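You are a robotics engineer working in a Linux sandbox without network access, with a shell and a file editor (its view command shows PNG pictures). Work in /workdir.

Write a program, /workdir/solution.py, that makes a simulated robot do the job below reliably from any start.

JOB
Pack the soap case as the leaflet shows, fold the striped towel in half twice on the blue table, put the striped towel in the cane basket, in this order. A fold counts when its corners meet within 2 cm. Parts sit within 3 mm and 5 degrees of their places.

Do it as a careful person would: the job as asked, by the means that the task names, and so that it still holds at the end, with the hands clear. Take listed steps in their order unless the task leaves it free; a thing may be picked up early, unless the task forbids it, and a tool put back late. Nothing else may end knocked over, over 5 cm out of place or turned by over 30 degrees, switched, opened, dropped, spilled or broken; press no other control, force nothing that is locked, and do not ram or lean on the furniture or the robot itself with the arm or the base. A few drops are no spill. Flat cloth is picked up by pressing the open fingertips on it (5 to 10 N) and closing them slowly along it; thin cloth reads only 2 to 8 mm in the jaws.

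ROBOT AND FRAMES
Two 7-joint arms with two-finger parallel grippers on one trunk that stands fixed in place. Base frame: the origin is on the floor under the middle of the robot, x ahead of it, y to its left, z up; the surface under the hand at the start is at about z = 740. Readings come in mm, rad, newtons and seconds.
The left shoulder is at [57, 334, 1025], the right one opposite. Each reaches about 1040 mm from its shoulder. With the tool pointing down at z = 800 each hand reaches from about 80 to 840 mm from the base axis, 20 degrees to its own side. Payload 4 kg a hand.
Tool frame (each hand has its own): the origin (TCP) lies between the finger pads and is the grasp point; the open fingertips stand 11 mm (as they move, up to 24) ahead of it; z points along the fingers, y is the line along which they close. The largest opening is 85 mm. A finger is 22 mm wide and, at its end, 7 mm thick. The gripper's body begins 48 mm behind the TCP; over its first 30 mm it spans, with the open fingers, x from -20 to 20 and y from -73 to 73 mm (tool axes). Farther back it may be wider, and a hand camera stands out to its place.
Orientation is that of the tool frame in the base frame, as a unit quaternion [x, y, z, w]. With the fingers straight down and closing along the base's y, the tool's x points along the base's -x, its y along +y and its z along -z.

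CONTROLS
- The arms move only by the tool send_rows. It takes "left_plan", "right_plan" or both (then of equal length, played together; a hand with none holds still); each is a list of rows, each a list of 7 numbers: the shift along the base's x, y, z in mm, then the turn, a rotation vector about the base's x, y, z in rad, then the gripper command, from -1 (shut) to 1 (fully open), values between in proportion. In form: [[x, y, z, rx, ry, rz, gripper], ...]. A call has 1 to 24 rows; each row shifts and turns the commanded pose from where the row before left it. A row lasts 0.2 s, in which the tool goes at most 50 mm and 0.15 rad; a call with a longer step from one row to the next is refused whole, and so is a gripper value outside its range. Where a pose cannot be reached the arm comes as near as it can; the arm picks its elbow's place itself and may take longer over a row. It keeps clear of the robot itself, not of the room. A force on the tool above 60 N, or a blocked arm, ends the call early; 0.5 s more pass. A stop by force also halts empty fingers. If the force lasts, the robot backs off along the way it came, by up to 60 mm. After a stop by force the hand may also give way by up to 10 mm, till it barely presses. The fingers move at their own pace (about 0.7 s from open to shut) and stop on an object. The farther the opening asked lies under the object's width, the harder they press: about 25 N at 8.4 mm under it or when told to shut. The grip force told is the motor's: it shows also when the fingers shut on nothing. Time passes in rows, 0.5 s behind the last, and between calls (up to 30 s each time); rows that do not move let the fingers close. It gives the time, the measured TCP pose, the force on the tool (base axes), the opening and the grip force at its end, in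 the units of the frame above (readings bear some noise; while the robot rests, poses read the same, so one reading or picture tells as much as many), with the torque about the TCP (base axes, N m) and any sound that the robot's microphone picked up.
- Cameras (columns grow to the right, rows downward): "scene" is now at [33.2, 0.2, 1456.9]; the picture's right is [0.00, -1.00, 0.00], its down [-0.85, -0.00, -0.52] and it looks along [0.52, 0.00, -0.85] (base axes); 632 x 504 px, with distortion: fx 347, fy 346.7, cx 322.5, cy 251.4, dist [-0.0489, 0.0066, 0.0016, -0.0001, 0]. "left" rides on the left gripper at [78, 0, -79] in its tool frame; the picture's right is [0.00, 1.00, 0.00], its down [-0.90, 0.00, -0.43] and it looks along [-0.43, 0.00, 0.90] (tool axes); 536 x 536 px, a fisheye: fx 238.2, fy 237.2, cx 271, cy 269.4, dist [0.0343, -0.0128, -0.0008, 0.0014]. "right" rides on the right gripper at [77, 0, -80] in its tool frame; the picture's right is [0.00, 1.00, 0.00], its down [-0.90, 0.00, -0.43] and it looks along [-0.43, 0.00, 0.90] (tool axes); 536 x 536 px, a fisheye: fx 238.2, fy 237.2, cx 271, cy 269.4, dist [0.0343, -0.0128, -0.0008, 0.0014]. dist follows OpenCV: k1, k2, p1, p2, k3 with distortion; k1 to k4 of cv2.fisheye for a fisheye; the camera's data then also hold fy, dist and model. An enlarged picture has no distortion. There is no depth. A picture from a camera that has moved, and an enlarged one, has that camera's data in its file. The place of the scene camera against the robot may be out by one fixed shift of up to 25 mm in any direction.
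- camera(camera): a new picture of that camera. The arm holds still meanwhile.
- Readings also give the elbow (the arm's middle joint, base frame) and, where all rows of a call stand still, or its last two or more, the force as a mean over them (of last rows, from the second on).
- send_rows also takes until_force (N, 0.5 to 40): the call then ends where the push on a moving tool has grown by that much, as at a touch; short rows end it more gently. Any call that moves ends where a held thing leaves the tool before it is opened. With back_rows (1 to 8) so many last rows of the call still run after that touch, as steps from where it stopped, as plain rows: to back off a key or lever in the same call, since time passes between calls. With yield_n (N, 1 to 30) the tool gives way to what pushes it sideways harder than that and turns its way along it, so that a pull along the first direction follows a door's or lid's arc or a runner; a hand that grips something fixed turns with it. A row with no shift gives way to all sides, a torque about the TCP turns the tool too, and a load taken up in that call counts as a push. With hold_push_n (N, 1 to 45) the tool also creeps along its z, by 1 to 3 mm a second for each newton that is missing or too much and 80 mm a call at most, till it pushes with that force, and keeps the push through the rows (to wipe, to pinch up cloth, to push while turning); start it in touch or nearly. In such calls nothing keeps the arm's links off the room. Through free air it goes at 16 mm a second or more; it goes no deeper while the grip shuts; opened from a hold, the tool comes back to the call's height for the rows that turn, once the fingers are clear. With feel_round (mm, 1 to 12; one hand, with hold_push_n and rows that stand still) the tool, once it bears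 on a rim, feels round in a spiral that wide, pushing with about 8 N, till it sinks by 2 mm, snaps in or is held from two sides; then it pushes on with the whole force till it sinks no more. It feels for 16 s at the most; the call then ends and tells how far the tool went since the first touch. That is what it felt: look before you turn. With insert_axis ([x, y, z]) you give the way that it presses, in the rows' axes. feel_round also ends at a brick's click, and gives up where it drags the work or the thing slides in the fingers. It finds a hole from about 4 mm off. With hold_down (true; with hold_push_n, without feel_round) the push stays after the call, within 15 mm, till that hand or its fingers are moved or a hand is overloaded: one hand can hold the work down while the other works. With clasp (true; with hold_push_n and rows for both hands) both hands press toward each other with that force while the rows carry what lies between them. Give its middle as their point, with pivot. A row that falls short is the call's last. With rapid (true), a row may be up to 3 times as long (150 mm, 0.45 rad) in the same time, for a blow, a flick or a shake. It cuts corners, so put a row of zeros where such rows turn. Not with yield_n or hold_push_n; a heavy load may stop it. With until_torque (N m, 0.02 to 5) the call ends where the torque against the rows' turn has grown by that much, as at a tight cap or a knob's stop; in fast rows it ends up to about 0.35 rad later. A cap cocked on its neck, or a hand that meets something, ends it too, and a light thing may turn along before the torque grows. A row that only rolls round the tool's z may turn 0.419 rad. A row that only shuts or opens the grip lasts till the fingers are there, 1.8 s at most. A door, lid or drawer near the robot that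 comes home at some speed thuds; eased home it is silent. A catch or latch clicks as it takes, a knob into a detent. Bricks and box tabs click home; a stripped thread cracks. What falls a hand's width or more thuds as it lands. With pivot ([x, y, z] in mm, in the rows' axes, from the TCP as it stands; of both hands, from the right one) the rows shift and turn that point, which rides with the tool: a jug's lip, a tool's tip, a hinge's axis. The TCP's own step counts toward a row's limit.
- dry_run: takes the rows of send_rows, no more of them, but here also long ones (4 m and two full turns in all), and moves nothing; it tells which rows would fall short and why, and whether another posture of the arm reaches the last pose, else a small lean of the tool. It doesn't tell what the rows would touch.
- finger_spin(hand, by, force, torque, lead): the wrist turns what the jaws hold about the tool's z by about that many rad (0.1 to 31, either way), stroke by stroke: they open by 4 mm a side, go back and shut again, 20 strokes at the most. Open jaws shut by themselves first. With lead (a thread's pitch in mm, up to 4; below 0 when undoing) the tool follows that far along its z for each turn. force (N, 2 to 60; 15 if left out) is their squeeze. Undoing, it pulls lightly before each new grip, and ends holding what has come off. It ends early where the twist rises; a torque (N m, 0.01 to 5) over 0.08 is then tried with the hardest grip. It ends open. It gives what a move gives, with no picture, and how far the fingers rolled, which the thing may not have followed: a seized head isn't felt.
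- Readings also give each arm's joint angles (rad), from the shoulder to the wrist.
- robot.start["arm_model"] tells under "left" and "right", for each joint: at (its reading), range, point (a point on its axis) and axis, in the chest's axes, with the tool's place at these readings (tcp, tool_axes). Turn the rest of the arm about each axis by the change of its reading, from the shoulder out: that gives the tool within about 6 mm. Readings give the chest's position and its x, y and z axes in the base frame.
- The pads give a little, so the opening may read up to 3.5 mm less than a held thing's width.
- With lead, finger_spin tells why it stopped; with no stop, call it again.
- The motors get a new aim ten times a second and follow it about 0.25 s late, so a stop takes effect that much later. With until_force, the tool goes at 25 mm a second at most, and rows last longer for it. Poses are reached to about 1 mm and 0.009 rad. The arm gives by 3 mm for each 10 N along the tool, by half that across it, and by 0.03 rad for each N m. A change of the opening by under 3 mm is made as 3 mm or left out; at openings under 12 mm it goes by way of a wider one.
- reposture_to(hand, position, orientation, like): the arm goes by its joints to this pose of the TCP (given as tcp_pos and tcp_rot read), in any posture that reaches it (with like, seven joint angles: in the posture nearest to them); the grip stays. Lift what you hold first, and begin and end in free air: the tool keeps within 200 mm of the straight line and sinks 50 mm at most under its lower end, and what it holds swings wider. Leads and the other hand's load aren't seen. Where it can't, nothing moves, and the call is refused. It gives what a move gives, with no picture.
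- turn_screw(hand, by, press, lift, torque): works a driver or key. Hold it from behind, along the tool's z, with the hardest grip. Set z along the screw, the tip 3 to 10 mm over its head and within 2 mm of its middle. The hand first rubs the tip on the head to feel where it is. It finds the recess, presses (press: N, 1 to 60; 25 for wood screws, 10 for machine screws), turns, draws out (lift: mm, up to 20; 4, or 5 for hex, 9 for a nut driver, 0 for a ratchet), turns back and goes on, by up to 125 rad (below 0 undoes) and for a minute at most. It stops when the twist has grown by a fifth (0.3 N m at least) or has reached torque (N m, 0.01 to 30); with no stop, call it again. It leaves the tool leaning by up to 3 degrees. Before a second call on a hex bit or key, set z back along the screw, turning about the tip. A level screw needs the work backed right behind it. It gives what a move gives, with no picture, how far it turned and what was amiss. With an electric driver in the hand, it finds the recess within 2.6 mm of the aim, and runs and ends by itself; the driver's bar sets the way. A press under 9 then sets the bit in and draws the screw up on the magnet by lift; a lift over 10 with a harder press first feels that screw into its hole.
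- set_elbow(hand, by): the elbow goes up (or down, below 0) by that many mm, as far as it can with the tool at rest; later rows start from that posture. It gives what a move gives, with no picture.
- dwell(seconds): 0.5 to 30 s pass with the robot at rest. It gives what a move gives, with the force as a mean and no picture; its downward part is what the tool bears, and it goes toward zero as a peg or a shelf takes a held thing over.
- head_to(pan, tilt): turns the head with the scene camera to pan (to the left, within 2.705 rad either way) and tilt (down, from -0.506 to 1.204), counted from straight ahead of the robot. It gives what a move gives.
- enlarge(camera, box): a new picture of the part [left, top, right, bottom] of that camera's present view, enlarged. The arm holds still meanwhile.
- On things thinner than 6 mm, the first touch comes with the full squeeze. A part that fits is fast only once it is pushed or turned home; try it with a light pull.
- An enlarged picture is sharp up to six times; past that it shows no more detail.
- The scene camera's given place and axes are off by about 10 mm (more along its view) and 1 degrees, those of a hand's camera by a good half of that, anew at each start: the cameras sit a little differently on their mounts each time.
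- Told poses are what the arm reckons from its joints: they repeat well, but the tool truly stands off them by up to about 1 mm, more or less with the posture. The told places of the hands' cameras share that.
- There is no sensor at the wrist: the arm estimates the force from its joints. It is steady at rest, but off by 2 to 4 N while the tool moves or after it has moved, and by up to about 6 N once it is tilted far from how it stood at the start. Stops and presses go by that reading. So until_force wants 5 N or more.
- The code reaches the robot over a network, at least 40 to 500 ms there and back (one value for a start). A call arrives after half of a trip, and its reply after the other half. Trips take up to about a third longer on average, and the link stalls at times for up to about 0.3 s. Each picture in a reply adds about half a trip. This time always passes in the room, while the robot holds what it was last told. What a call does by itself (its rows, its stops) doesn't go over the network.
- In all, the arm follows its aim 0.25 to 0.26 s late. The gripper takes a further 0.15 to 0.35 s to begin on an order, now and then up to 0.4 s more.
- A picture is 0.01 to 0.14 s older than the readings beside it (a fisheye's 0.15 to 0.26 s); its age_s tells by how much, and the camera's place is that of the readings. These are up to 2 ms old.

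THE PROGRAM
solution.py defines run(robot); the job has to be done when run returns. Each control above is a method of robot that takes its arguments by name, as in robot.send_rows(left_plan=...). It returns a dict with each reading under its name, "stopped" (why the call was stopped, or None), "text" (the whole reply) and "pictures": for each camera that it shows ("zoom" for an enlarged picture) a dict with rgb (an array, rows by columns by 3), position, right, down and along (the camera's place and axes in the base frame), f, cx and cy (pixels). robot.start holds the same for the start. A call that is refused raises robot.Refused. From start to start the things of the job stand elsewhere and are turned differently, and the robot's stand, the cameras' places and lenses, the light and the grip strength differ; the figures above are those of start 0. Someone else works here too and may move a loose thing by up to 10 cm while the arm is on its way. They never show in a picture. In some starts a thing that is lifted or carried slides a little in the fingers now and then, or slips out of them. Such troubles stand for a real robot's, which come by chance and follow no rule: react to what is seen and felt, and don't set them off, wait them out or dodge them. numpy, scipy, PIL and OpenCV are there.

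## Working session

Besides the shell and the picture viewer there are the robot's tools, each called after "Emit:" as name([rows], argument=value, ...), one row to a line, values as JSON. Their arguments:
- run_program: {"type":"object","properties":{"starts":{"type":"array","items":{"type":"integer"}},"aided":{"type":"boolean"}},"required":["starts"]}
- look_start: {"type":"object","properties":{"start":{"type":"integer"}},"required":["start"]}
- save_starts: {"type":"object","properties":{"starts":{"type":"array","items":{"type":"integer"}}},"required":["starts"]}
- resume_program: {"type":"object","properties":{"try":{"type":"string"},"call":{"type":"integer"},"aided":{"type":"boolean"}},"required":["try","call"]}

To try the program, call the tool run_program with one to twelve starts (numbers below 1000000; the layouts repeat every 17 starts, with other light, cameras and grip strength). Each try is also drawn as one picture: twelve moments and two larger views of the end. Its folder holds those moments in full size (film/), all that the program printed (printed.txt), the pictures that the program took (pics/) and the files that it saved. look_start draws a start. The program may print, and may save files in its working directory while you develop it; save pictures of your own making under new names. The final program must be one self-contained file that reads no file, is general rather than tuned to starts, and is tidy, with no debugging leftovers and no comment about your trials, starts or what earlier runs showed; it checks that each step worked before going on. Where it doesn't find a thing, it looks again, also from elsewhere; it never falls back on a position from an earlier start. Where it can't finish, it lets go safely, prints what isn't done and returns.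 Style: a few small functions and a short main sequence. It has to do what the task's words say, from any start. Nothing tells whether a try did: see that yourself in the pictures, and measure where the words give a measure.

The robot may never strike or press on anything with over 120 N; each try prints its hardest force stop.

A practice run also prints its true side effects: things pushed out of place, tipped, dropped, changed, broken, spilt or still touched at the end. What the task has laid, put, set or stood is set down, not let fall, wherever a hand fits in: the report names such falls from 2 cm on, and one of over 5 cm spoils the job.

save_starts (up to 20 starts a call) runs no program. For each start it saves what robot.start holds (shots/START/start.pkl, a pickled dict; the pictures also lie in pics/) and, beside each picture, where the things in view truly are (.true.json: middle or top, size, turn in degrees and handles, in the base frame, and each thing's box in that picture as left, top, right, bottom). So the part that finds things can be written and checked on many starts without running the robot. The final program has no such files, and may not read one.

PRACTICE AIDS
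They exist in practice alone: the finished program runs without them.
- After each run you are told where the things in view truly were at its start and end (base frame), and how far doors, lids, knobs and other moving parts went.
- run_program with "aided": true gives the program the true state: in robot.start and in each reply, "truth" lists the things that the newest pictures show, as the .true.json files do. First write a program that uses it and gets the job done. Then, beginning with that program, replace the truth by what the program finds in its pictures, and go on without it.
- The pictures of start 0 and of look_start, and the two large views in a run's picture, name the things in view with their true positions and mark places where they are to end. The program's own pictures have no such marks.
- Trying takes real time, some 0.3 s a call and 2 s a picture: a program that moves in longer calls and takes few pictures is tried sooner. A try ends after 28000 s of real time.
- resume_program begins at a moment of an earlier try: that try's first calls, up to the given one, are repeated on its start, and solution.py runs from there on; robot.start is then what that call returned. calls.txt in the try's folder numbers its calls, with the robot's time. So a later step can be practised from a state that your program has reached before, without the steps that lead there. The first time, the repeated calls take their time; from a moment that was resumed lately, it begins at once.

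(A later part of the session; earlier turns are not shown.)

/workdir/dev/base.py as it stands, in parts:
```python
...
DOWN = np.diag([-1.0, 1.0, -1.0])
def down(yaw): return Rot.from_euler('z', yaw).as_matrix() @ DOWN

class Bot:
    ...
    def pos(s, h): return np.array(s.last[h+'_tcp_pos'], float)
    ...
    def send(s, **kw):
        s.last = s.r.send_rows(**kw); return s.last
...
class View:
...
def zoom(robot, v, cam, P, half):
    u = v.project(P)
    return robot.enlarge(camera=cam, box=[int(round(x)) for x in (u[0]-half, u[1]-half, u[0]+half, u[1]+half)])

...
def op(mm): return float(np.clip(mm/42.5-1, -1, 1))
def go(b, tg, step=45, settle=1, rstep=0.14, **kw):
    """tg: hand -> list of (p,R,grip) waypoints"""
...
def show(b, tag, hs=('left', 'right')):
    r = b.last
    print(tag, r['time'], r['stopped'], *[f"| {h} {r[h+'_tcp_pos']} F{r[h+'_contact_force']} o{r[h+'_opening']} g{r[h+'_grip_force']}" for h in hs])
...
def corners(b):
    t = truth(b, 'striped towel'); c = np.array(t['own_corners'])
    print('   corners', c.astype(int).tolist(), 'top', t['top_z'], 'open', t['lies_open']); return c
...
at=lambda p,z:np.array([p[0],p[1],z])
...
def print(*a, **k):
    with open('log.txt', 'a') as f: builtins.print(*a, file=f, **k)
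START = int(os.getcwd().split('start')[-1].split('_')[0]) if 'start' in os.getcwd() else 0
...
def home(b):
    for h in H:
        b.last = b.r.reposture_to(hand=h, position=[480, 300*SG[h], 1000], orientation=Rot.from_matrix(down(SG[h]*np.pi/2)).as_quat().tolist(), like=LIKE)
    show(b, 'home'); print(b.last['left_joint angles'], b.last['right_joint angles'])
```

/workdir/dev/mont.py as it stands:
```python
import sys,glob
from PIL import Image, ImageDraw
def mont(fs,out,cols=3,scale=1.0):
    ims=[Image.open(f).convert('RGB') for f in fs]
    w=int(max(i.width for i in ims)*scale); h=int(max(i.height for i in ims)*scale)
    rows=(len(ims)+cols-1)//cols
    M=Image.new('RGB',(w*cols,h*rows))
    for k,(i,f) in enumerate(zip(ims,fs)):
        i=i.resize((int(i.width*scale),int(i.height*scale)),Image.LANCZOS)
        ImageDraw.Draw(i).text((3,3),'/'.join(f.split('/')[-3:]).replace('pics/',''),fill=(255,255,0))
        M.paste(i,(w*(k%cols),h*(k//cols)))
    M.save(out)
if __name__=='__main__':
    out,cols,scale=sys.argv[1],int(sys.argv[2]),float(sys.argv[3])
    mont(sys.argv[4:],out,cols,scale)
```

```bash
cd /workdir; for s in 16 33 50 67 84 101 118 135; do cat runs/008_start$s/log.txt | grep -v "^home\|^above\|^touch\|^mid\|^\[" | sed 's/F\[[^]]*\]//g; s/stopped in.*one |/|/' | cut -c1-200; done
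```

```text
variant 0 1 60 15 18
pinch 27.1 None | left [707.1, 109.4, 765.1]  o6.8 g5.4 | right [706.5, -253.2, 766.2]  o5.5 g4.3
shut 28.9 None | left [707.1, 109.5, 765.1]  o6.8 g5.0 | right [706.6, -253.3, 766.2]  o5.5 g3.9
lift 31.1 None | left [706.1, 109.9, 791.6]  o1.9 g33.0 | right [704.9, -253.9, 793.6]  o2.4 g32.6
   corners [[471, 140, 741], [468, -262, 741], [705, -269, 769], [707, 116, 767]] top 785.0 open 0.97
end 37.6 None | left [480.0, 121.6, 775.3]  o1.9 g32.9 | right [478.2, -243.5, 774.8]  o2.4 g32.9
   corners [[475, 142, 741], [458, -259, 741], [479, -259, 751], [481, 128, 751]] top 768.0 open 0.45
   corners [[474, 141, 741], [458, -259, 741], [490, -258, 746], [495, 129, 750]] top 762.0 open 0.46
real 133.04626941680908
variant 1 1 60 35 18
pinch 26.8 None | left [687.8, 109.5, 765.5]  o2.3 g25.0 | right [686.3, -253.5, 765.2]  o2.3 g21.5
shut 28.6 None | left [687.7, 109.6, 765.6]  o2.3 g25.0 | right [686.1, -253.6, 765.3]  o2.3 g21.8
lift 30.1 None | left [686.0, 110.2, 791.1]  o2.3 g24.8 | right [685.4, -254.3, 793.5]  o2.3 g21.8
   corners [[466, 138, 741], [470, -264, 741], [693, -268, 759], [690, 125, 750]] top 786.0 open 0.88
end 35.3 None | left [475.5, 119.0, 775.7]  o2.3 g25.1 | right [480.1, -246.6, 775.8]  o2.3 g21.8
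   corners [[465, 140, 741], [474, -260, 741], [493, -259, 746], [493, 133, 743]] top 771.0 open 0.44
   corners [[465, 141, 741], [474, -260, 741], [486, -260, 744], [490, 134, 744]] top 762.0 open 0.47
real 109.5303566455841
variant 2 1 84 20 18
pinch 33.3 None | left [703.0, 108.1, 765.1]  o7.6 g5.1 | right [704.0, -253.2, 770.5]  o2.9 g41.8
shut 35.2 None | left [702.7, 108.2, 765.2]  o7.6 g4.4 | right [704.3, -253.2, 771.1]  o2.9 g41.9
lift 37.3 None | left [700.9, 109.3, 791.3]  o2.5 g31.2 | right [701.5, -254.5, 796.0]  o2.5 g42.2
   corners [[488, 141, 741], [480, -261, 741], [701, -272, 766], [708, 116, 753]] top 790.0 open 0.88
end 43.4 None | left [496.9, 122.5, 775.6]  o2.5 g31.1 | right [491.1, -242.9, 776.8]  o2.5 g41.9
   corners [[490, 141, 741], [482, -259, 741], [491, -260, 747], [509, 129, 743]] top 771.0 open 0.43
   corners [[489, 142, 741], [482, -259, 741], [498, -262, 745], [514, 129, 745]] top 759.0 open 0.46
real 154.24988627433777
variant 3 1 84 47 18
pinch 27.8 None | left [675.5, 107.3, 765.5]  o3.7 g31.5 | right [674.2, -252.0, 765.8]  o3.3 g32.0
shut 29.4 None | left [675.4, 107.3, 765.5]  o3.7 g31.9 | right [674.1, -252.0, 765.8]  o3.3 g31.8
lift 30.9 None | left [673.4, 109.4, 790.7]  o3.7 g31.6 | right [673.3, -252.3, 793.1]  o3.3 g31.8
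   corners [[492, 139, 741], [487, -263, 741], [683, -267, 757], [688, 120, 755]] top 787.0 open 0.74
end 35.6 None | left [501.8, 119.7, 778.7]  o3.7 g31.9 | right [498.4, -245.1, 775.3]  o3.3 g31.6
   corners [[491, 142, 741], [492, -259, 741], [508, -257, 743], [519, 131, 746]] top 776.0 open 0.35
   corners [[491, 141, 741], [492, -259, 741], [517, -259, 745], [531, 123, 744]] top 758.0 open 0.44
real 124.82782411575317
variant 4 1 50 10 18
pinch 24.7 None | left [712.3, 108.8, 765.1]  o2.3 g22.9 | right [711.9, -254.7, 765.2]  o3.5 g3.2
shut 26.2 None | left [712.2, 108.8, 765.1]  o2.3 g22.7 | right [711.7, -254.7, 765.2]  o3.5 g2.3
lift 27.7 None | left [711.8, 109.7, 791.0]  o2.3 g22.0 | right [710.8, -254.8, 791.6]  o2.3 g22.5
   corners [[477, 140, 741], [473, -262, 741], [711, -272, 767], [713, 123, 767]] top 784.0 open 0.94
end 32.8 None | left [485.3, 121.2, 774.9]  o2.3 g22.9 | right [483.6, -244.1, 775.2]  o2.3 g22.8
   corners [[475, 142, 741], [469, -256, 741], [483, -261, 751], [486, 134, 751]] top 768.0 open 0.44
   corners [[475, 142, 741], [469, -256, 741], [488, -260, 747], [498, 133, 754]] top 762.0 open 0.45
real 107.91376399993896
variant 5 2 60 15 35
pinch 26.4 None | left [707.5, 84.5, 766.5]  o7.2 g8.9 | right [707.9, -232.3, 766.0]  o8.4 g8.7
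shut 28.3 None | left [707.2, 84.4, 766.6]  o7.2 g8.9 | right [707.7, -232.2, 766.2]  o8.1 g8.4
lift 30.6 None | left [704.5, 85.6, 791.2]  o6.3 g6.7 | right [705.2, -232.4, 792.4]  o8.1 g7.1
   corners [[452, 142, 741], [451, -260, 741], [723, -239, 749], [722, 97, 748]] top 777.0 open 0.98
STOP stopped in row 3 (left hand): the held thing left the tool; the commanded pose is now the measured one
end 36.7 | left [553.4, 114.0, 851.0]  o0.0 g13.4 | right [552.8, -242.2, 851.3]  o2.4 g15.2
   corners [[460, 131, 741], [444, -269, 741], [569, -247, 804], [613, 74, 742]] top 836.0 open 0.53
   corners [[460, 131, 741], [444, -269, 741], [543, -296, 741], [613, 74, 742]] top 761.0 open 0.55
real 137.60823106765747
variant 6 1.5 70 22 22
pinch 18.6 | left [699.0, 97.4, 765.0]  o23.1 g0.4 | right [699.9, -245.8, 765.9]  o13.6 g0.9
shut 20.1 None | left [698.9, 97.9, 766.9]  o2.4 g25.7 | right [699.6, -245.4, 767.0]  o2.0 g25.8
lift 21.7 None | left [698.8, 97.7, 796.7]  o2.4 g26.1 | right [700.0, -245.1, 797.3]  o2.0 g25.6
   corners [[471, 142, 741], [470, -258, 741], [702, -244, 782], [699, 98, 772]] top 793.0 open 0.96
end 26.7 None | left [480.6, 118.1, 776.0]  o2.4 g25.9 | right [481.5, -235.0, 775.0]  o2.0 g25.7
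   corners [[454, 152, 741], [484, -247, 741], [483, -234, 760], [481, 119, 751]] top 773.0 open 0.39
   corners [[454, 152, 741], [484, -247, 741], [512, -250, 744], [488, 121, 744]] top 768.0 open 0.41
real 98.01819467544556
variant 7 0.5 70 25 25
pinch 23.6 None | left [697.0, 99.5, 766.1]  o2.3 g19.6 | right [697.5, -245.1, 765.8]  o8.8 g4.7
shut 25.2 None | left [697.0, 99.6, 766.2]  o2.3 g20.0 | right [697.1, -245.0, 766.0]  o8.8 g3.9
STOP stopped in row 3 (right hand): the held thing left the tool; the commanded pose is now the measured one
lift 26.5 | left [695.8, 103.0, 788.8]  o2.1 g18.4 | right [695.9, -248.2, 790.9]  o0.0 g20.2
   corners [[474, 146, 741], [466, -256, 741], [736, -254, 741], [713, 126, 773]] top 776.0 open 0.95
end 31.8 None | left [483.1, 120.8, 775.2]  o2.1 g19.3 | right [476.5, -231.2, 775.1]  o0.0 g20.7
   corners [[473, 146, 741], [497, -252, 741], [748, -142, 741], [500, 144, 761]] top 770.0 open 0.66
   corners [[473, 146, 741], [497, -252, 741], [748, -142, 741], [490, 150, 745]] top 770.0 open 0.66
real 117.06985688209534
```

```bash
cd /workdir; python3 dev/mont.py my/a.png 4 0.75 $(for s in 16 33 50 84; do ls runs/008_start$s/pics/*_left.png | grep -v 000_; done)
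```

```text
(no output)
```

View /workdir/my/a.png

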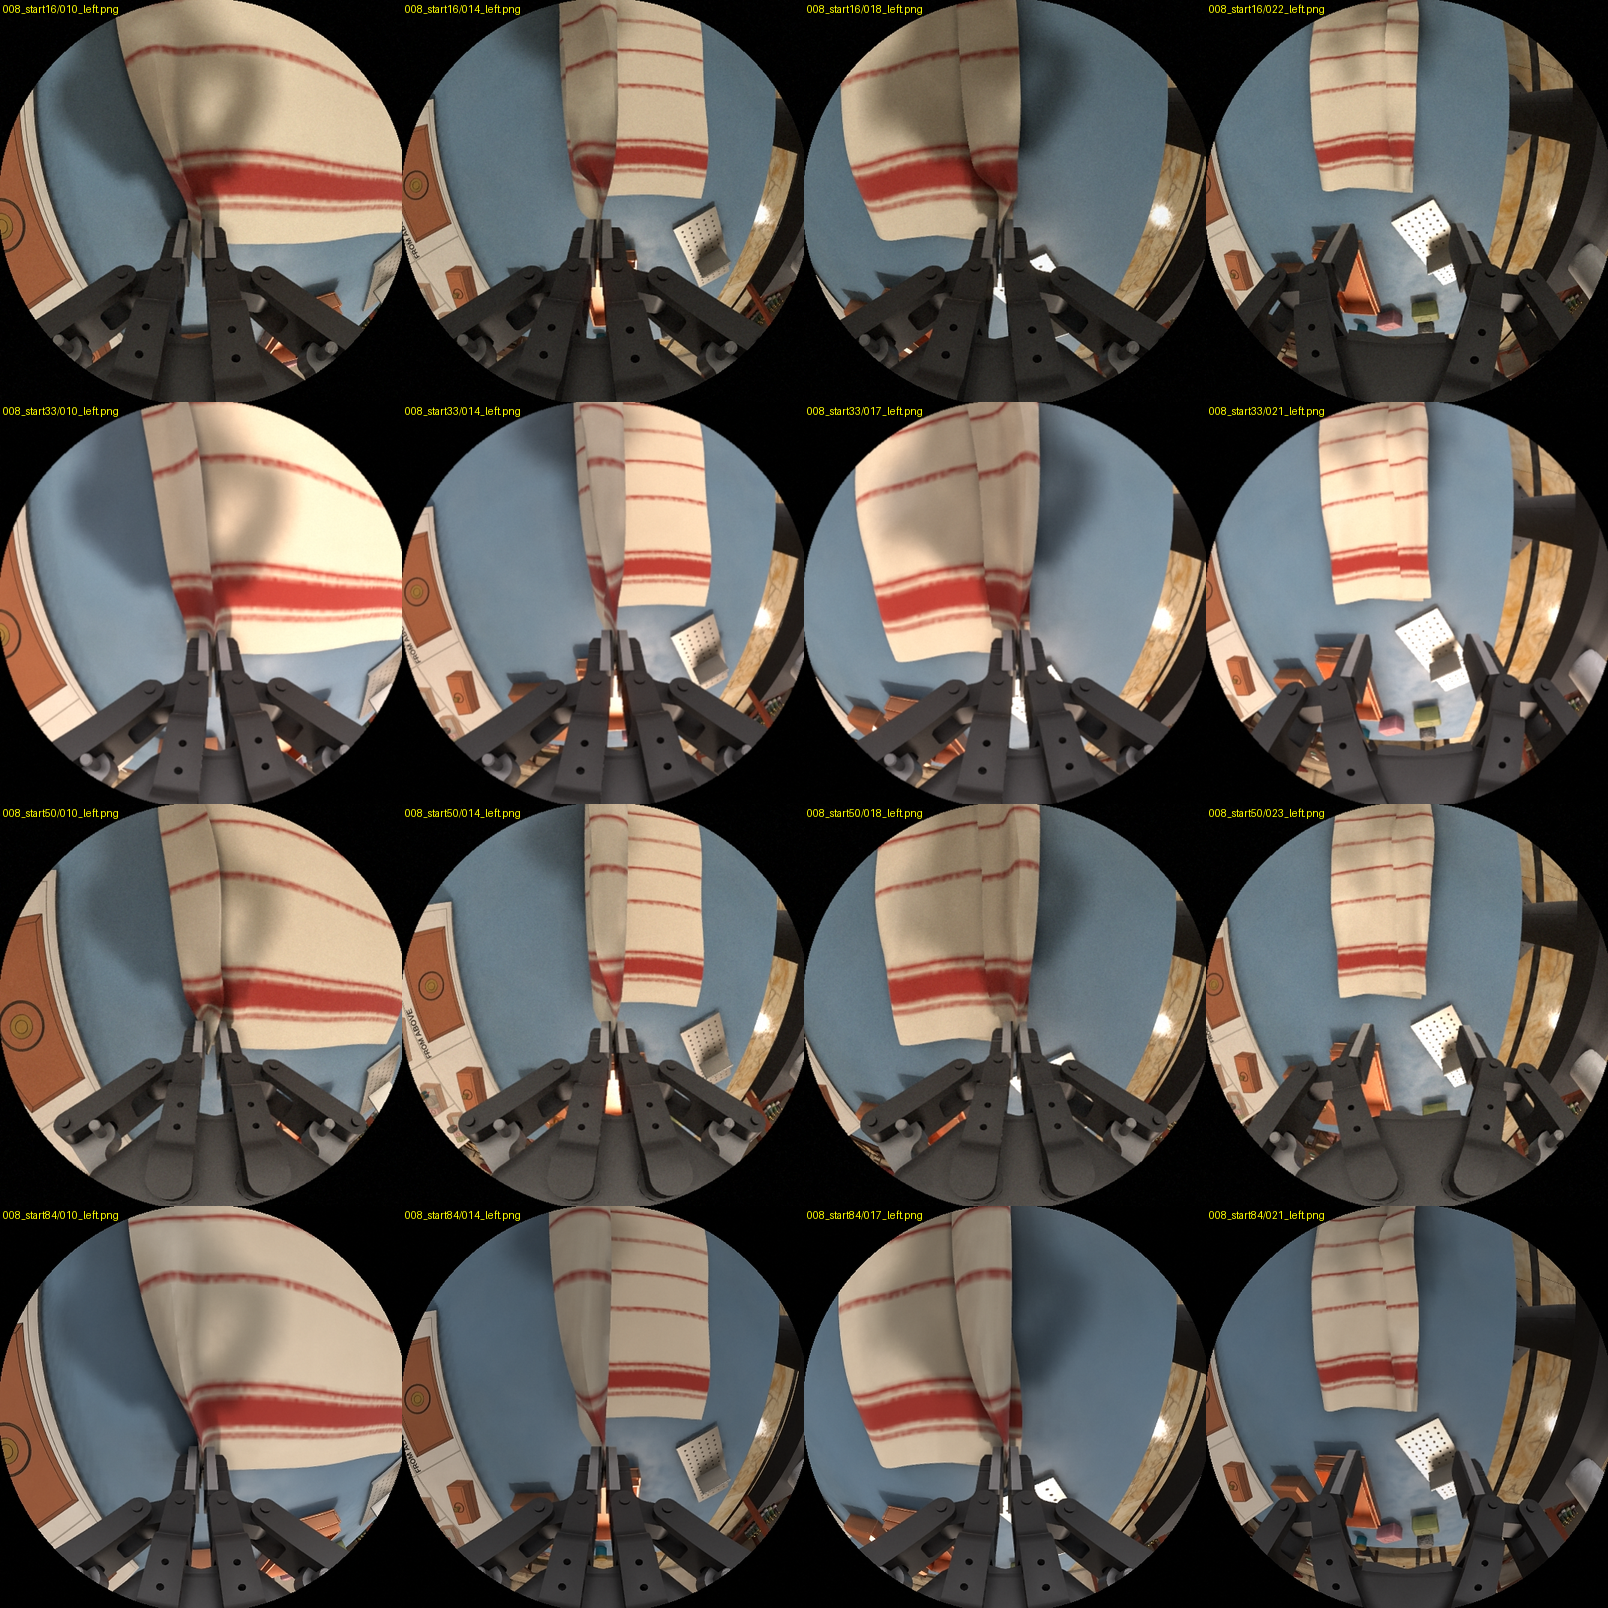

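```bash
cd /workdir; cat >> dev/base.py <<'E'
def pinch(b, P, R, o, F=7, n=10):
    hs = list(P)
    go(b, {h: [(at(P[h], 860), R[h], op(o)), (at(P[h], 772), None, None)] for h in hs})
    b.send(**{h+'_plan': [[0]*6+[op(o)]]*(8 if o < 75 else 10) for h in hs}, hold_push_n=F); show(b, 'touch', hs)
    b.send(**{h+'_plan': [[0]*6+[op(x)] for x in list(np.linspace(o, 0, n))+[0, 0]] for h in hs}, hold_push_n=F)
    for h in hs: b.grip[h] = -1
    show(b, 'pinch', hs)
def tilt(d, a):
    """fingers lean to point along horizontal d"""
    return Rot.from_rotvec(np.cross(d, Z)*a).as_matrix()
def lay(b, P, R, d, L, lean=0.5, over=1.15, zend=772, rel=50):
    hs = list(P); top = 765+L+15
    ss = np.linspace(0, 1, 9)[1:]
    go(b, {h: [(at(P[h]+d*L*over*s, top+(zend-top)*s), tilt(-d, lean*s) @ R[h], None) for s in ss] for h in hs}, step=25); show(b, 'laid', hs)
    corners(b); b.r.camera(camera=hs[0])
    go(b, {h: [(None, None, op(rel))] for h in hs}, settle=3)
    go(b, {h: [(b.pos(h)+d*30+Z*15, None, None), (b.pos(h)+d*30+Z*110, R[h], None)] for h in hs}, step=25)
    c = corners(b); b.r.camera(camera=hs[0]); return c
E
cat dev/base.py > solution.py; cat >> solution.py <<'E'
import time
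def run(robot):
    b=Bot(robot); t0=time.time(); home(b)
    T=next(t for t in robot.start['truth'] if t['name']=='striped towel'); c=np.array(T['own_corners'])
    var=START//17
    nl,nr,fr,fl=c
    ex=(fl+fr-nl-nr);ex[2]=0;ex/=np.linalg.norm(ex);ey=np.array([-ex[1],ex[0],0]);yaw=np.arctan2(ex[1],ex[0])
    o,off,iy=[(60,0,30),(84,0,60),(60,8,60),(60,-15,30)][var]
    print('variant',var,o,off,iy)
    R={'left':down(yaw+np.pi/2),'right':down(yaw-np.pi/2)}
    P={'left':(fl+nl)/2+ex*off-ey*iy,'right':(fr+nr)/2+ex*off+ey*iy}
    pinch(b,P,R,o);robot.camera(camera='left')
    P={h:P[h]+ex*60 for h in H}
    go(b,{h:[(b.pos(h)+Z*60,None,None),(at(P[h],765+139+15),None,None)] for h in H},step=15,settle=3);show(b,'lift')
    corners(b);robot.camera(camera='left')
    c=lay(b,P,R,-ex,139)
    nl,nr,fr,fl=c
    M=c.mean(0)-ex*65+ey*off
    go(b,{'left':[([450,330,950],None,None)]})
    R={'right':down(yaw-np.pi)};P={'right':M}
    go(b,{'right':[(None,down(yaw-np.pi*.75),None)]})
    pinch(b,P,R,84);robot.camera(camera='right')
    P={'right':M+ey*100}
    go(b,{'right':[(b.pos('right')+Z*60,None,None),(at(P['right'],765+200+15),None,None)]},step=15,settle=3);show(b,'lift')
    corners(b);robot.camera(camera='right')
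    c=lay(b,P,R,-ey,200)
    go(b,{'right':[([450,-330,950],None,None)]})
    v=View(robot.camera(camera='scene')['pictures']['scene']);zoom(robot,v,'scene',c.mean(0)-ey*100-ex*60,80)
    print('real',time.time()-t0)
E
```

```text
(no output)
```

Emit:
run_program(starts=[16,33,50,67], aided=true)

```text
start 16: the program ran to its end; ended at 72 s after 35 calls; force stops 0; side effects: none; picture: runs/009_start16/film.png
truly, at the start (base frame, mm): copper soap case middle [591.0, 302.0, 756.0], turned -89.0 degrees; soap strainer middle [437.0, 235.0, 761.0], turned 119.0 degrees; laurel soap middle [458.0, 397.0, 757.0], turned 101.0 degrees; rose soap middle [537.0, 437.0, 757.0], turned 123.0 degrees; pumice stone middle [455.0, 482.0, 757.0], turned 86.0 degrees; henna pot middle [618.0, 509.0, 757.0], turned -173.0 degrees; copper case lid middle [708.0, 364.0, 769.0], turned -80.0 degrees; striped towel middle [587.0, -70.0, 741.0], its own corners [[445.0, 140.0, 741.0], [443.0, -262.0, 741.0], [720.0, -273.0, 741.0], [722.0, 127.0, 741.0]], 100% lying open; blue table top [700.0, -20.0, 740.0], turned -90.0 degrees; hamam basket top [577.0, -427.0, 745.0], turned -91.0 degrees
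truly, at the end (base frame, mm): copper soap case middle [591.0, 302.0, 756.0], turned -89.0 degrees; soap strainer middle [437.0, 235.0, 761.0], turned 119.0 degrees; laurel soap middle [458.0, 397.0, 757.0], turned 101.0 degrees; rose soap middle [537.0, 437.0, 757.0], turned 123.0 degrees; pumice stone middle [455.0, 482.0, 757.0], turned 86.0 degrees; henna pot middle [618.0, 509.0, 757.0], turned -173.0 degrees; copper case lid middle [708.0, 364.0, 769.0], turned -80.0 degrees; striped towel middle [546.0, -119.0, 747.0], its own corners [[605.0, -13.0, 741.0], [594.0, -24.0, 741.0], [629.0, -38.0, 741.0], [613.0, -31.0, 745.0]], 28% lying open; blue table top [700.0, -20.0, 740.0], turned -90.0 degrees; hamam basket top [577.0, -427.0, 745.0], turned -91.0 degrees; cane basket middle [577.0, -427.0, 760.0], turned -91.0 degrees

start 33: the program ran to its end; ended at 76 s after 35 calls; force stops 0; side effects: none; picture: runs/009_start33/film.png
truly, at the start (base frame, mm): copper soap case middle [591.0, 302.0, 756.0], turned -89.0 degrees; soap strainer middle [437.0, 235.0, 761.0], turned 119.0 degrees; laurel soap middle [458.0, 396.0, 757.0], turned 101.0 degrees; rose soap middle [537.0, 437.0, 757.0], turned 122.0 degrees; pumice stone middle [455.0, 482.0, 757.0], turned 86.0 degrees; henna pot middle [618.0, 509.0, 757.0], turned -173.0 degrees; copper case lid middle [708.0, 363.0, 769.0], turned -80.0 degrees; striped towel middle [586.0, -70.0, 741.0], its own corners [[445.0, 139.0, 741.0], [443.0, -262.0, 741.0], [720.0, -274.0, 741.0], [722.0, 127.0, 741.0]], 100% lying open; blue table top [700.0, -20.0, 740.0], turned -90.0 degrees; hamam basket top [576.0, -428.0, 745.0], turned -91.0 degrees
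truly, at the end (base frame, mm): copper soap case middle [591.0, 302.0, 756.0], turned -89.0 degrees; soap strainer middle [437.0, 235.0, 761.0], turned 119.0 degrees; laurel soap middle [458.0, 396.0, 757.0], turned 101.0 degrees; rose soap middle [537.0, 437.0, 757.0], turned 122.0 degrees; pumice stone middle [455.0, 482.0, 757.0], turned 86.0 degrees; copper case lid middle [708.0, 363.0, 769.0], turned -80.0 degrees; striped towel middle [506.0, -113.0, 750.0], its own corners [[450.0, -13.0, 741.0], [476.0, -6.0, 741.0], [575.0, -25.0, 741.0], [575.0, -15.0, 744.0]], 29% lying open; blue table top [700.0, -20.0, 740.0], turned -90.0 degrees; hamam basket top [576.0, -428.0, 745.0], turned -91.0 degrees; cane basket middle [576.0, -428.0, 760.0], turned -91.0 degrees

start 50: the program ran to its end; ended at 85 s after 35 calls; force stops 0; side effects: none; picture: runs/009_start50/film.png
truly, at the start (base frame, mm): copper soap case middle [591.0, 302.0, 756.0], turned -89.0 degrees; soap strainer middle [437.0, 235.0, 761.0], turned 119.0 degrees; laurel soap middle [458.0, 396.0, 757.0], turned 101.0 degrees; rose soap middle [537.0, 437.0, 757.0], turned 122.0 degrees; pumice stone middle [455.0, 482.0, 757.0], turned 86.0 degrees; henna pot middle [618.0, 509.0, 757.0], turned -173.0 degrees; copper case lid middle [708.0, 363.0, 769.0], turned -80.0 degrees; striped towel middle [586.0, -70.0, 741.0], its own corners [[445.0, 139.0, 741.0], [443.0, -262.0, 741.0], [720.0, -274.0, 741.0], [722.0, 127.0, 741.0]], 100% lying open; blue table top [700.0, -20.0, 740.0], turned -90.0 degrees; hamam basket top [576.0, -428.0, 745.0], turned -91.0 degrees; cane basket middle [576.0, -428.0, 760.0], turned -91.0 degrees; leaflet middle [920.0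, 176.0, 873.0], turned -94.0 degrees
truly, at the end (base frame, mm): copper soap case middle [591.0, 302.0, 756.0], turned -89.0 degrees; soap strainer middle [437.0, 235.0, 761.0], turned 119.0 degrees; laurel soap middle [458.0, 396.0, 757.0], turned 101.0 degrees; rose soap middle [537.0, 437.0, 757.0], turned 122.0 degrees; pumice stone middle [455.0, 482.0, 757.0], turned 86.0 degrees; copper case lid middle [708.0, 363.0, 769.0], turned -80.0 degrees; striped towel middle [555.0, -104.0, 746.0], its own corners [[619.0, -13.0, 745.0], [622.0, 6.0, 741.0], [619.0, -4.0, 741.0], [609.0, -32.0, 746.0]], 27% lying open; blue table top [700.0, -20.0, 740.0], turned -90.0 degrees; hamam basket top [576.0, -428.0, 745.0], turned -91.0 degrees; cane basket middle [576.0, -428.0, 760.0], turned -91.0 degrees

start 67: the program ran to its end; ended at 78 s after 35 calls; force stops 0; side effects: none; picture: runs/009_start67/film.png
truly, at the start (base frame, mm): copper soap case middle [591.0, 302.0, 756.0], turned -89.0 degrees; soap strainer middle [437.0, 235.0, 761.0], turned 119.0 degrees; laurel soap middle [458.0, 396.0, 757.0], turned 101.0 degrees; rose soap middle [537.0, 437.0, 757.0], turned 122.0 degrees; pumice stone middle [455.0, 482.0, 757.0], turned 86.0 degrees; henna pot middle [618.0, 509.0, 757.0], turned -173.0 degrees; copper case lid middle [708.0, 363.0, 769.0], turned -80.0 degrees; striped towel middle [586.0, -70.0, 741.0], its own corners [[445.0, 139.0, 741.0], [443.0, -262.0, 741.0], [720.0, -274.0, 741.0], [722.0, 127.0, 741.0]], 100% lying open; blue table top [700.0, -20.0, 740.0], turned -90.0 degrees; hamam basket top [576.0, -428.0, 745.0], turned -91.0 degrees
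truly, at the end (base frame, mm): copper soap case middle [591.0, 302.0, 756.0], turned -89.0 degrees; soap strainer middle [437.0, 235.0, 761.0], turned 119.0 degrees; laurel soap middle [458.0, 396.0, 757.0], turned 101.0 degrees; rose soap middle [537.0, 437.0, 757.0], turned 122.0 degrees; pumice stone middle [455.0, 482.0, 757.0], turned 86.0 degrees; copper case lid middle [708.0, 363.0, 769.0], turned -80.0 degrees; striped towel middle [521.0, -171.0, 753.0], its own corners [[568.0, -71.0, 741.0], [573.0, -111.0, 742.0], [612.0, -130.0, 741.0], [594.0, -68.0, 741.0]], 27% lying open; blue table top [700.0, -20.0, 740.0], turned -90.0 degrees; hamam basket top [576.0, -428.0, 745.0], turned -91.0 degrees; cane basket middle [576.0, -428.0, 760.0], turned -91.0 degrees
```

```bash
cd /workdir; for s in 16 33 50 67; do cat runs/009_start$s/log.txt | grep -v "^home\|^above\|^touch\|^mid\|^\[" | sed 's/F\[[^]]*\]//g; s/stopped in.*one |/|/' | cut -c1-200; done;  python3 dev/mont.py my/a.png 9 0.4 $(for s in 16 33 50 67; do ls runs/009_start$s/pics/*_{left,right,zoom}.png | grep -v 000_ | sort; done)
```

```text
variant 0 60 0 30
pinch 19.3 None | left [583.0, 103.1, 765.2]  o2.4 g32.9 | right [583.8, -236.7, 765.8]  o1.9 g30.8
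lift 23.6 None | left [641.3, 101.3, 915.1]  o2.4 g32.9 | right [641.0, -239.8, 916.3]  o1.9 g30.5
   corners [[638, 136, 771], [635, -263, 771], [641, -275, 772], [645, 122, 771]] top 907.0 open 0.09
laid 28.6 None | left [483.1, 107.2, 772.1]  o2.4 g32.5 | right [483.6, -234.3, 771.7]  o1.9 g31.2
   corners [[609, 138, 741], [607, -258, 741], [614, -270, 742], [612, 129, 743]] top 766.0 open 0.52
   corners [[609, 138, 741], [607, -258, 741], [614, -270, 742], [612, 129, 743]] top 757.0 open 0.56
pinch 52.4 None | right [546.6, -61.6, 766.8]  o3.6 g33.1
lift 57.7 None | left [449.6, 330.1, 950.1]  o50.4 g0.1 | right [549.0, 36.2, 975.4]  o3.6 g32.6
   corners [[605, 40, 779], [597, 21, 783], [629, 18, 796], [612, 47, 800]] top 996.0 open 0.08
laid 63.0 None | right [540.5, -192.4, 772.5]  o3.6 g32.6
   corners [[605, -13, 741], [594, -24, 741], [629, -38, 741], [613, -31, 745]] top 795.0 open 0.25
   corners [[605, -13, 741], [594, -24, 741], [629, -38, 741], [613, -31, 745]] top 777.0 open 0.28
real 230.05599522590637
variant 1 84 0 60
pinch 32.2 None | left [581.5, 71.4, 765.3]  o2.7 g11.3 | right [584.6, -207.1, 764.9]  o2.7 g23.4
lift 36.0 None | left [639.7, 72.4, 913.6]  o2.3 g10.6 | right [643.5, -211.2, 915.8]  o2.7 g24.4
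   corners [[598, 129, 807], [638, -260, 787], [647, -278, 791], [651, 118, 771]] top 917.0 open 0.12
laid 40.0 None | left [480.7, 76.7, 771.9]  o2.3 g10.7 | right [484.2, -203.9, 772.1]  o2.7 g23.1
   corners [[514, 139, 741], [591, -250, 741], [591, -269, 741], [611, 126, 741]] top 777.0 open 0.47
   corners [[515, 138, 741], [592, -250, 741], [592, -270, 741], [612, 124, 741]] top 763.0 open 0.51
pinch 60.2 None | right [513.9, -61.9, 765.8]  o11.1 g28.1
lift 65.0 None | left [449.6, 329.9, 949.8]  o49.6 g0.0 | right [515.5, 38.5, 977.0]  o10.7 g27.9
   corners [[490, 29, 763], [528, 38, 761], [597, 15, 783], [560, 93, 792]] top 985.0 open 0.11
laid 69.2 None | right [507.6, -191.9, 772.0]  o11.1 g28.1
   corners [[450, -13, 741], [476, -7, 741], [575, -25, 741], [575, -15, 743]] top 784.0 open 0.27
   corners [[450, -13, 741], [476, -6, 741], [575, -25, 741], [575, -15, 744]] top 775.0 open 0.29
real 245.96599817276
variant 2 60 8 60
pinch 33.2 None | left [589.4, 71.1, 764.8]  o2.2 g36.1 | right [593.7, -207.1, 765.4]  o6.1 g5.1
lift 37.6 None | left [648.3, 71.7, 914.9]  o2.2 g35.7 | right [650.1, -212.4, 913.1]  o2.2 g41.8
   corners [[648, 146, 774], [643, -253, 748], [653, -278, 788], [654, 116, 769]] top 907.0 open 0.11
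laid 42.5 None | left [488.6, 76.3, 772.0]  o2.2 g35.7 | right [492.0, -204.1, 771.8]  o2.2 g41.8
   corners [[613, 152, 741], [641, -249, 742], [603, -272, 741], [617, 125, 743]] top 765.0 open 0.54
   corners [[613, 152, 741], [641, -249, 742], [603, -272, 741], [618, 126, 743]] top 756.0 open 0.55
pinch 65.4 None | right [555.8, -47.7, 766.0]  o4.0 g42.0
lift 70.6 None | left [450.4, 330.5, 949.3]  o50.8 g0.0 | right [556.2, 47.3, 973.6]  o4.0 g41.4
   corners [[618, 52, 791], [616, 29, 764], [616, 28, 772], [605, 55, 810]] top 979.0 open 0.06
laid 75.8 None | right [549.4, -180.6, 772.2]  o3.6 g41.6
   corners [[619, -13, 745], [622, 6, 741], [619, -4, 741], [609, -32, 746]] top 780.0 open 0.26
   corners [[619, -13, 745], [622, 6, 741], [619, -4, 741], [609, -32, 746]] top 772.0 open 0.27
real 273.84916496276855
variant 3 60 -15 30
pinch 33.4 None | left [568.0, 102.6, 765.4]  o3.7 g3.4 | right [568.4, -236.6, 765.6]  o2.2 g32.2
lift 37.1 None | left [626.4, 101.2, 914.2]  o2.2 g32.5 | right [626.6, -239.9, 916.1]  o1.9 g31.8
   corners [[623, 136, 788], [620, -263, 789], [629, -275, 754], [631, 121, 751]] top 907.0 open 0.1
laid 41.2 None | left [467.2, 108.2, 772.3]  o2.2 g31.8 | right [467.7, -233.4, 772.0]  o1.9 g32.3
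   corners [[574, 141, 741], [574, -258, 741], [615, -269, 741], [614, 131, 741]] top 765.0 open 0.58
   corners [[574, 141, 741], [574, -258, 741], [615, -270, 741], [614, 131, 741]] top 757.0 open 0.61
pinch 61.8 None | right [529.5, -75.2, 766.5]  o3.3 g31.9
lift 66.5 None | left [450.1, 330.6, 949.5]  o50.3 g0.0 | right [532.8, 22.3, 975.7]  o3.3 g31.8
   corners [[579, 16, 771], [584, -11, 792], [615, -37, 795], [590, 16, 780]] top 984.0 open 0.1
laid 70.8 None | right [523.0, -206.4, 772.2]  o3.3 g31.8
   corners [[572, -42, 741], [575, -82, 742], [611, -108, 741], [592, -35, 741]] top 785.0 open 0.24
   corners [[568, -71, 741], [573, -111, 742], [612, -130, 741], [594, -68, 741]] top 784.0 open 0.27
real 254.79414343833923
```

View /workdir/my/a.png

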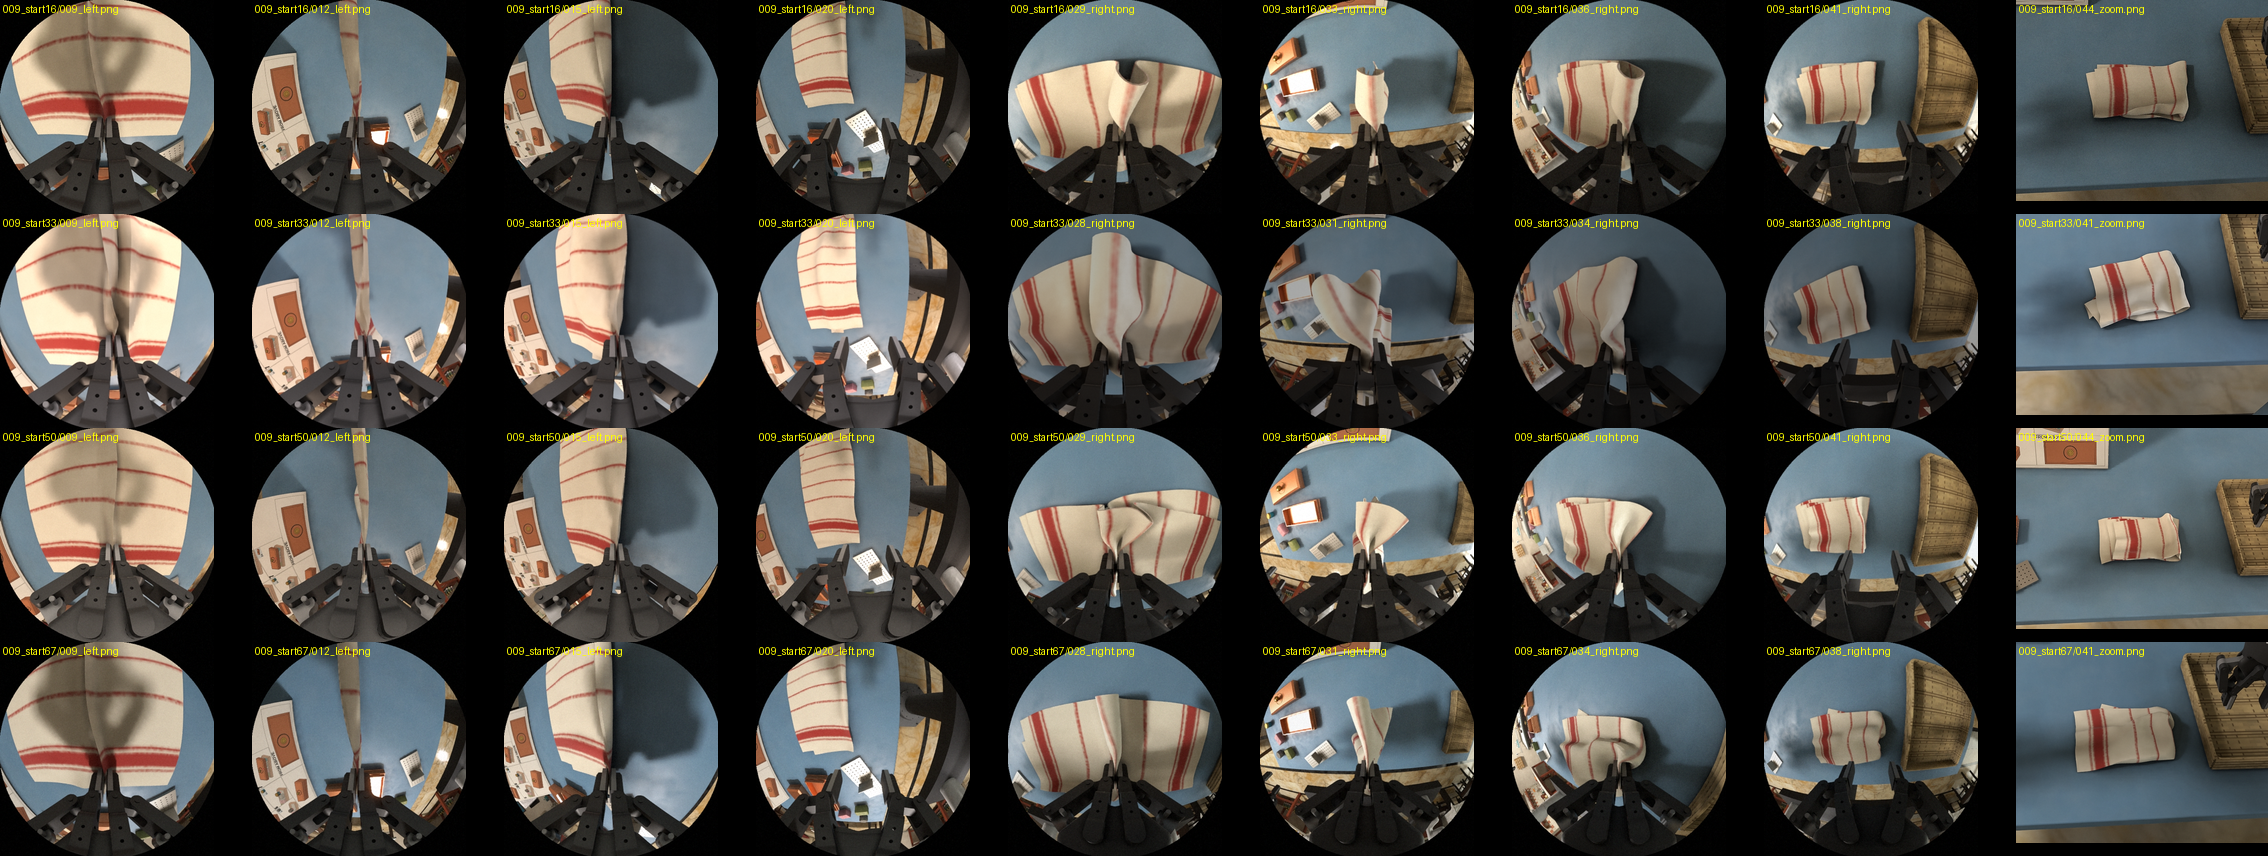

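```bash
cd /workdir
cat dev/base.py > solution.py; cat >> solution.py <<'E'
def run(robot):
    b=Bot(robot); home(b)
    M=np.array([540,-40,900.])
    for ang,lean in ((0,.2),(0,.1),(0,.35),(.5,.2),(.8,.2),(.8,.1)):
        u=np.array([np.cos(ang),-np.sin(ang),0])  # from left hand to right hand
        R={'left':tilt(u,-lean).T.T@down(-ang),'right':tilt(-u,-lean)@down(-ang-np.pi)}
        R={'left':tilt(u,lean)@down(-ang),'right':tilt(-u,lean)@down(-ang-np.pi)}
        if R['left'][:,2]@u<0: print('sign!')
        go(b,{'left':[(M-u*120+[0,60,0],down(.4),op(60)),(None,R['left'],None)],'right':[(M+u*120-[0,60,0],down(-2.4),op(60)),(None,R['right'],None)]})
        for s in (160,120,100,88,70):
            r=go(b,{'left':[(M-u*s/2,R['left'],None)],'right':[(M+u*s/2,R['right'],None)]})
            print(ang,lean,s,round(np.linalg.norm(b.pos('left')-b.pos('right'))),[l for l in r['text'].split('\n') if 'row' in l])
        robot.camera(camera='scene')
        print(r['left_joint angles'],r['right_joint angles'])
E
python3 - <<'E'
import sys; sys.path.insert(0,'/workdir/dev')
from base import *
import builtins
builtins.print((tilt(np.array([1.,0,0]),.3)@DOWN)[:,2])
E
```

```text
[ 0.29552021  0.         -0.95533649]
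```

Emit:
run_program(starts=[16], aided=true)

```text
start 16: the program ran to its end; ended at 81 s after 45 calls; force stops 0; side effects: none; picture: runs/010_start16/film.png
truly, at the start (base frame, mm): copper soap case middle [591.0, 302.0, 756.0], turned -89.0 degrees; soap strainer middle [437.0, 235.0, 761.0], turned 119.0 degrees; laurel soap middle [458.0, 397.0, 757.0], turned 101.0 degrees; rose soap middle [537.0, 437.0, 757.0], turned 123.0 degrees; pumice stone middle [455.0, 482.0, 757.0], turned 86.0 degrees; henna pot middle [618.0, 509.0, 757.0], turned -173.0 degrees; copper case lid middle [708.0, 364.0, 769.0], turned -80.0 degrees; striped towel middle [587.0, -70.0, 741.0], its own corners [[445.0, 140.0, 741.0], [443.0, -262.0, 741.0], [720.0, -273.0, 741.0], [722.0, 127.0, 741.0]], 100% lying open; blue table top [700.0, -20.0, 740.0], turned -90.0 degrees; hamam basket top [577.0, -427.0, 745.0], turned -91.0 degrees
truly, at the end (base frame, mm): copper soap case middle [591.0, 302.0, 756.0], turned -89.0 degrees; soap strainer middle [437.0, 235.0, 761.0], turned 119.0 degrees; laurel soap middle [458.0, 397.0, 757.0], turned 101.0 degrees; rose soap middle [537.0, 437.0, 757.0], turned 123.0 degrees; pumice stone middle [455.0, 482.0, 757.0], turned 86.0 degrees; henna pot middle [618.0, 509.0, 757.0], turned -173.0 degrees; copper case lid middle [708.0, 364.0, 769.0], turned -80.0 degrees; striped towel middle [587.0, -70.0, 741.0], its own corners [[445.0, 140.0, 741.0], [443.0, -262.0, 741.0], [720.0, -273.0, 741.0], [722.0, 127.0, 741.0]], 100% lying open; blue table top [700.0, -20.0, 740.0], turned -90.0 degrees; hamam basket top [577.0, -427.0, 745.0], turned -91.0 degrees; cane basket middle [577.0, -427.0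, 760.0], turned -91.0 degrees; leaflet middle [920.0, 177.0, 873.0], turned -94.0 degrees
```

```bash
cd /workdir; cut -c1-260 runs/010_start16/log.txt;  python3 dev/mont.py my/a.png 3 0.7 $(ls runs/010_start16/pics/*scene.png | grep -v 000_)
```

```text
home 10.2 None | left [480.0, 299.5, 1000.2] F[-0.5, 1.5, 2.7] o85.2 g0.0 | right [479.9, -300.6, 1000.3] F[0.4, 0.8, 1.7] o85.2 g0.1
[-0.349, 0.374, -0.586, 1.618, 0.218, 1.218, 1.288] [-0.358, 0.368, -0.588, 1.625, 0.213, 1.21, 1.299]
0 0.2 160 160 []
0 0.2 120 120 []
0 0.2 100 100 []
0 0.2 88 88 []
0 0.2 70 70 []
[0.363, 0.799, -0.766, 1.393, 0.78, 1.117, 1.857] [0.396, 0.951, -0.188, 0.85, 0.052, 1.525, -0.525]
0 0.1 160 160 []
0 0.1 120 120 []
0 0.1 100 100 []
0 0.1 88 88 []
0 0.1 70 83 []
[0.463, 0.754, -0.539, 1.346, 0.52, 1.087, 2.047] [0.384, 0.901, -0.215, 0.948, 0.101, 1.417, -0.55]
0 0.35 160 208 ['right hand out of reach, approached as far as the arm can: row 1 (row 1: joint 4, 6 at its end (1 is at the shoulder); short by 11.0 mm and 0.035 rad)']
0 0.35 120 121 []
0 0.35 100 100 []
0 0.35 88 88 []
0 0.35 70 70 []
[0.56, 0.667, -0.445, 1.543, 0.731, 0.885, 1.81] [0.391, 1.091, -0.175, 0.585, -0.01, 1.778, -0.497]
0.5 0.2 160 160 []
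0.5 0.2 120 120 []
0.5 0.2 100 100 []
0.5 0.2 88 88 []
0.5 0.2 70 70 []
[0.286, 0.726, -0.695, 1.492, 0.635, 0.939, 2.485] [0.393, 0.852, -0.028, 1.042, -0.138, 1.374, -0.878]
0.8 0.2 160 160 []
0.8 0.2 120 120 []
0.8 0.2 100 100 []
0.8 0.2 88 89 []
0.8 0.2 70 70 []
[0.159, 0.782, -0.85, 1.489, 0.691, 0.962, 2.787] [0.386, 0.787, 0.009, 1.171, -0.199, 1.267, -1.11]
0.8 0.1 160 159 []
0.8 0.1 120 121 []
0.8 0.1 100 101 []
0.8 0.1 88 88 []
0.8 0.1 70 84 []
[0.197, 0.81, -0.84, 1.407, 0.665, 1.084, 2.819] [0.429, 0.771, 0.056, 1.19, -0.164, 1.234, -1.133]
```

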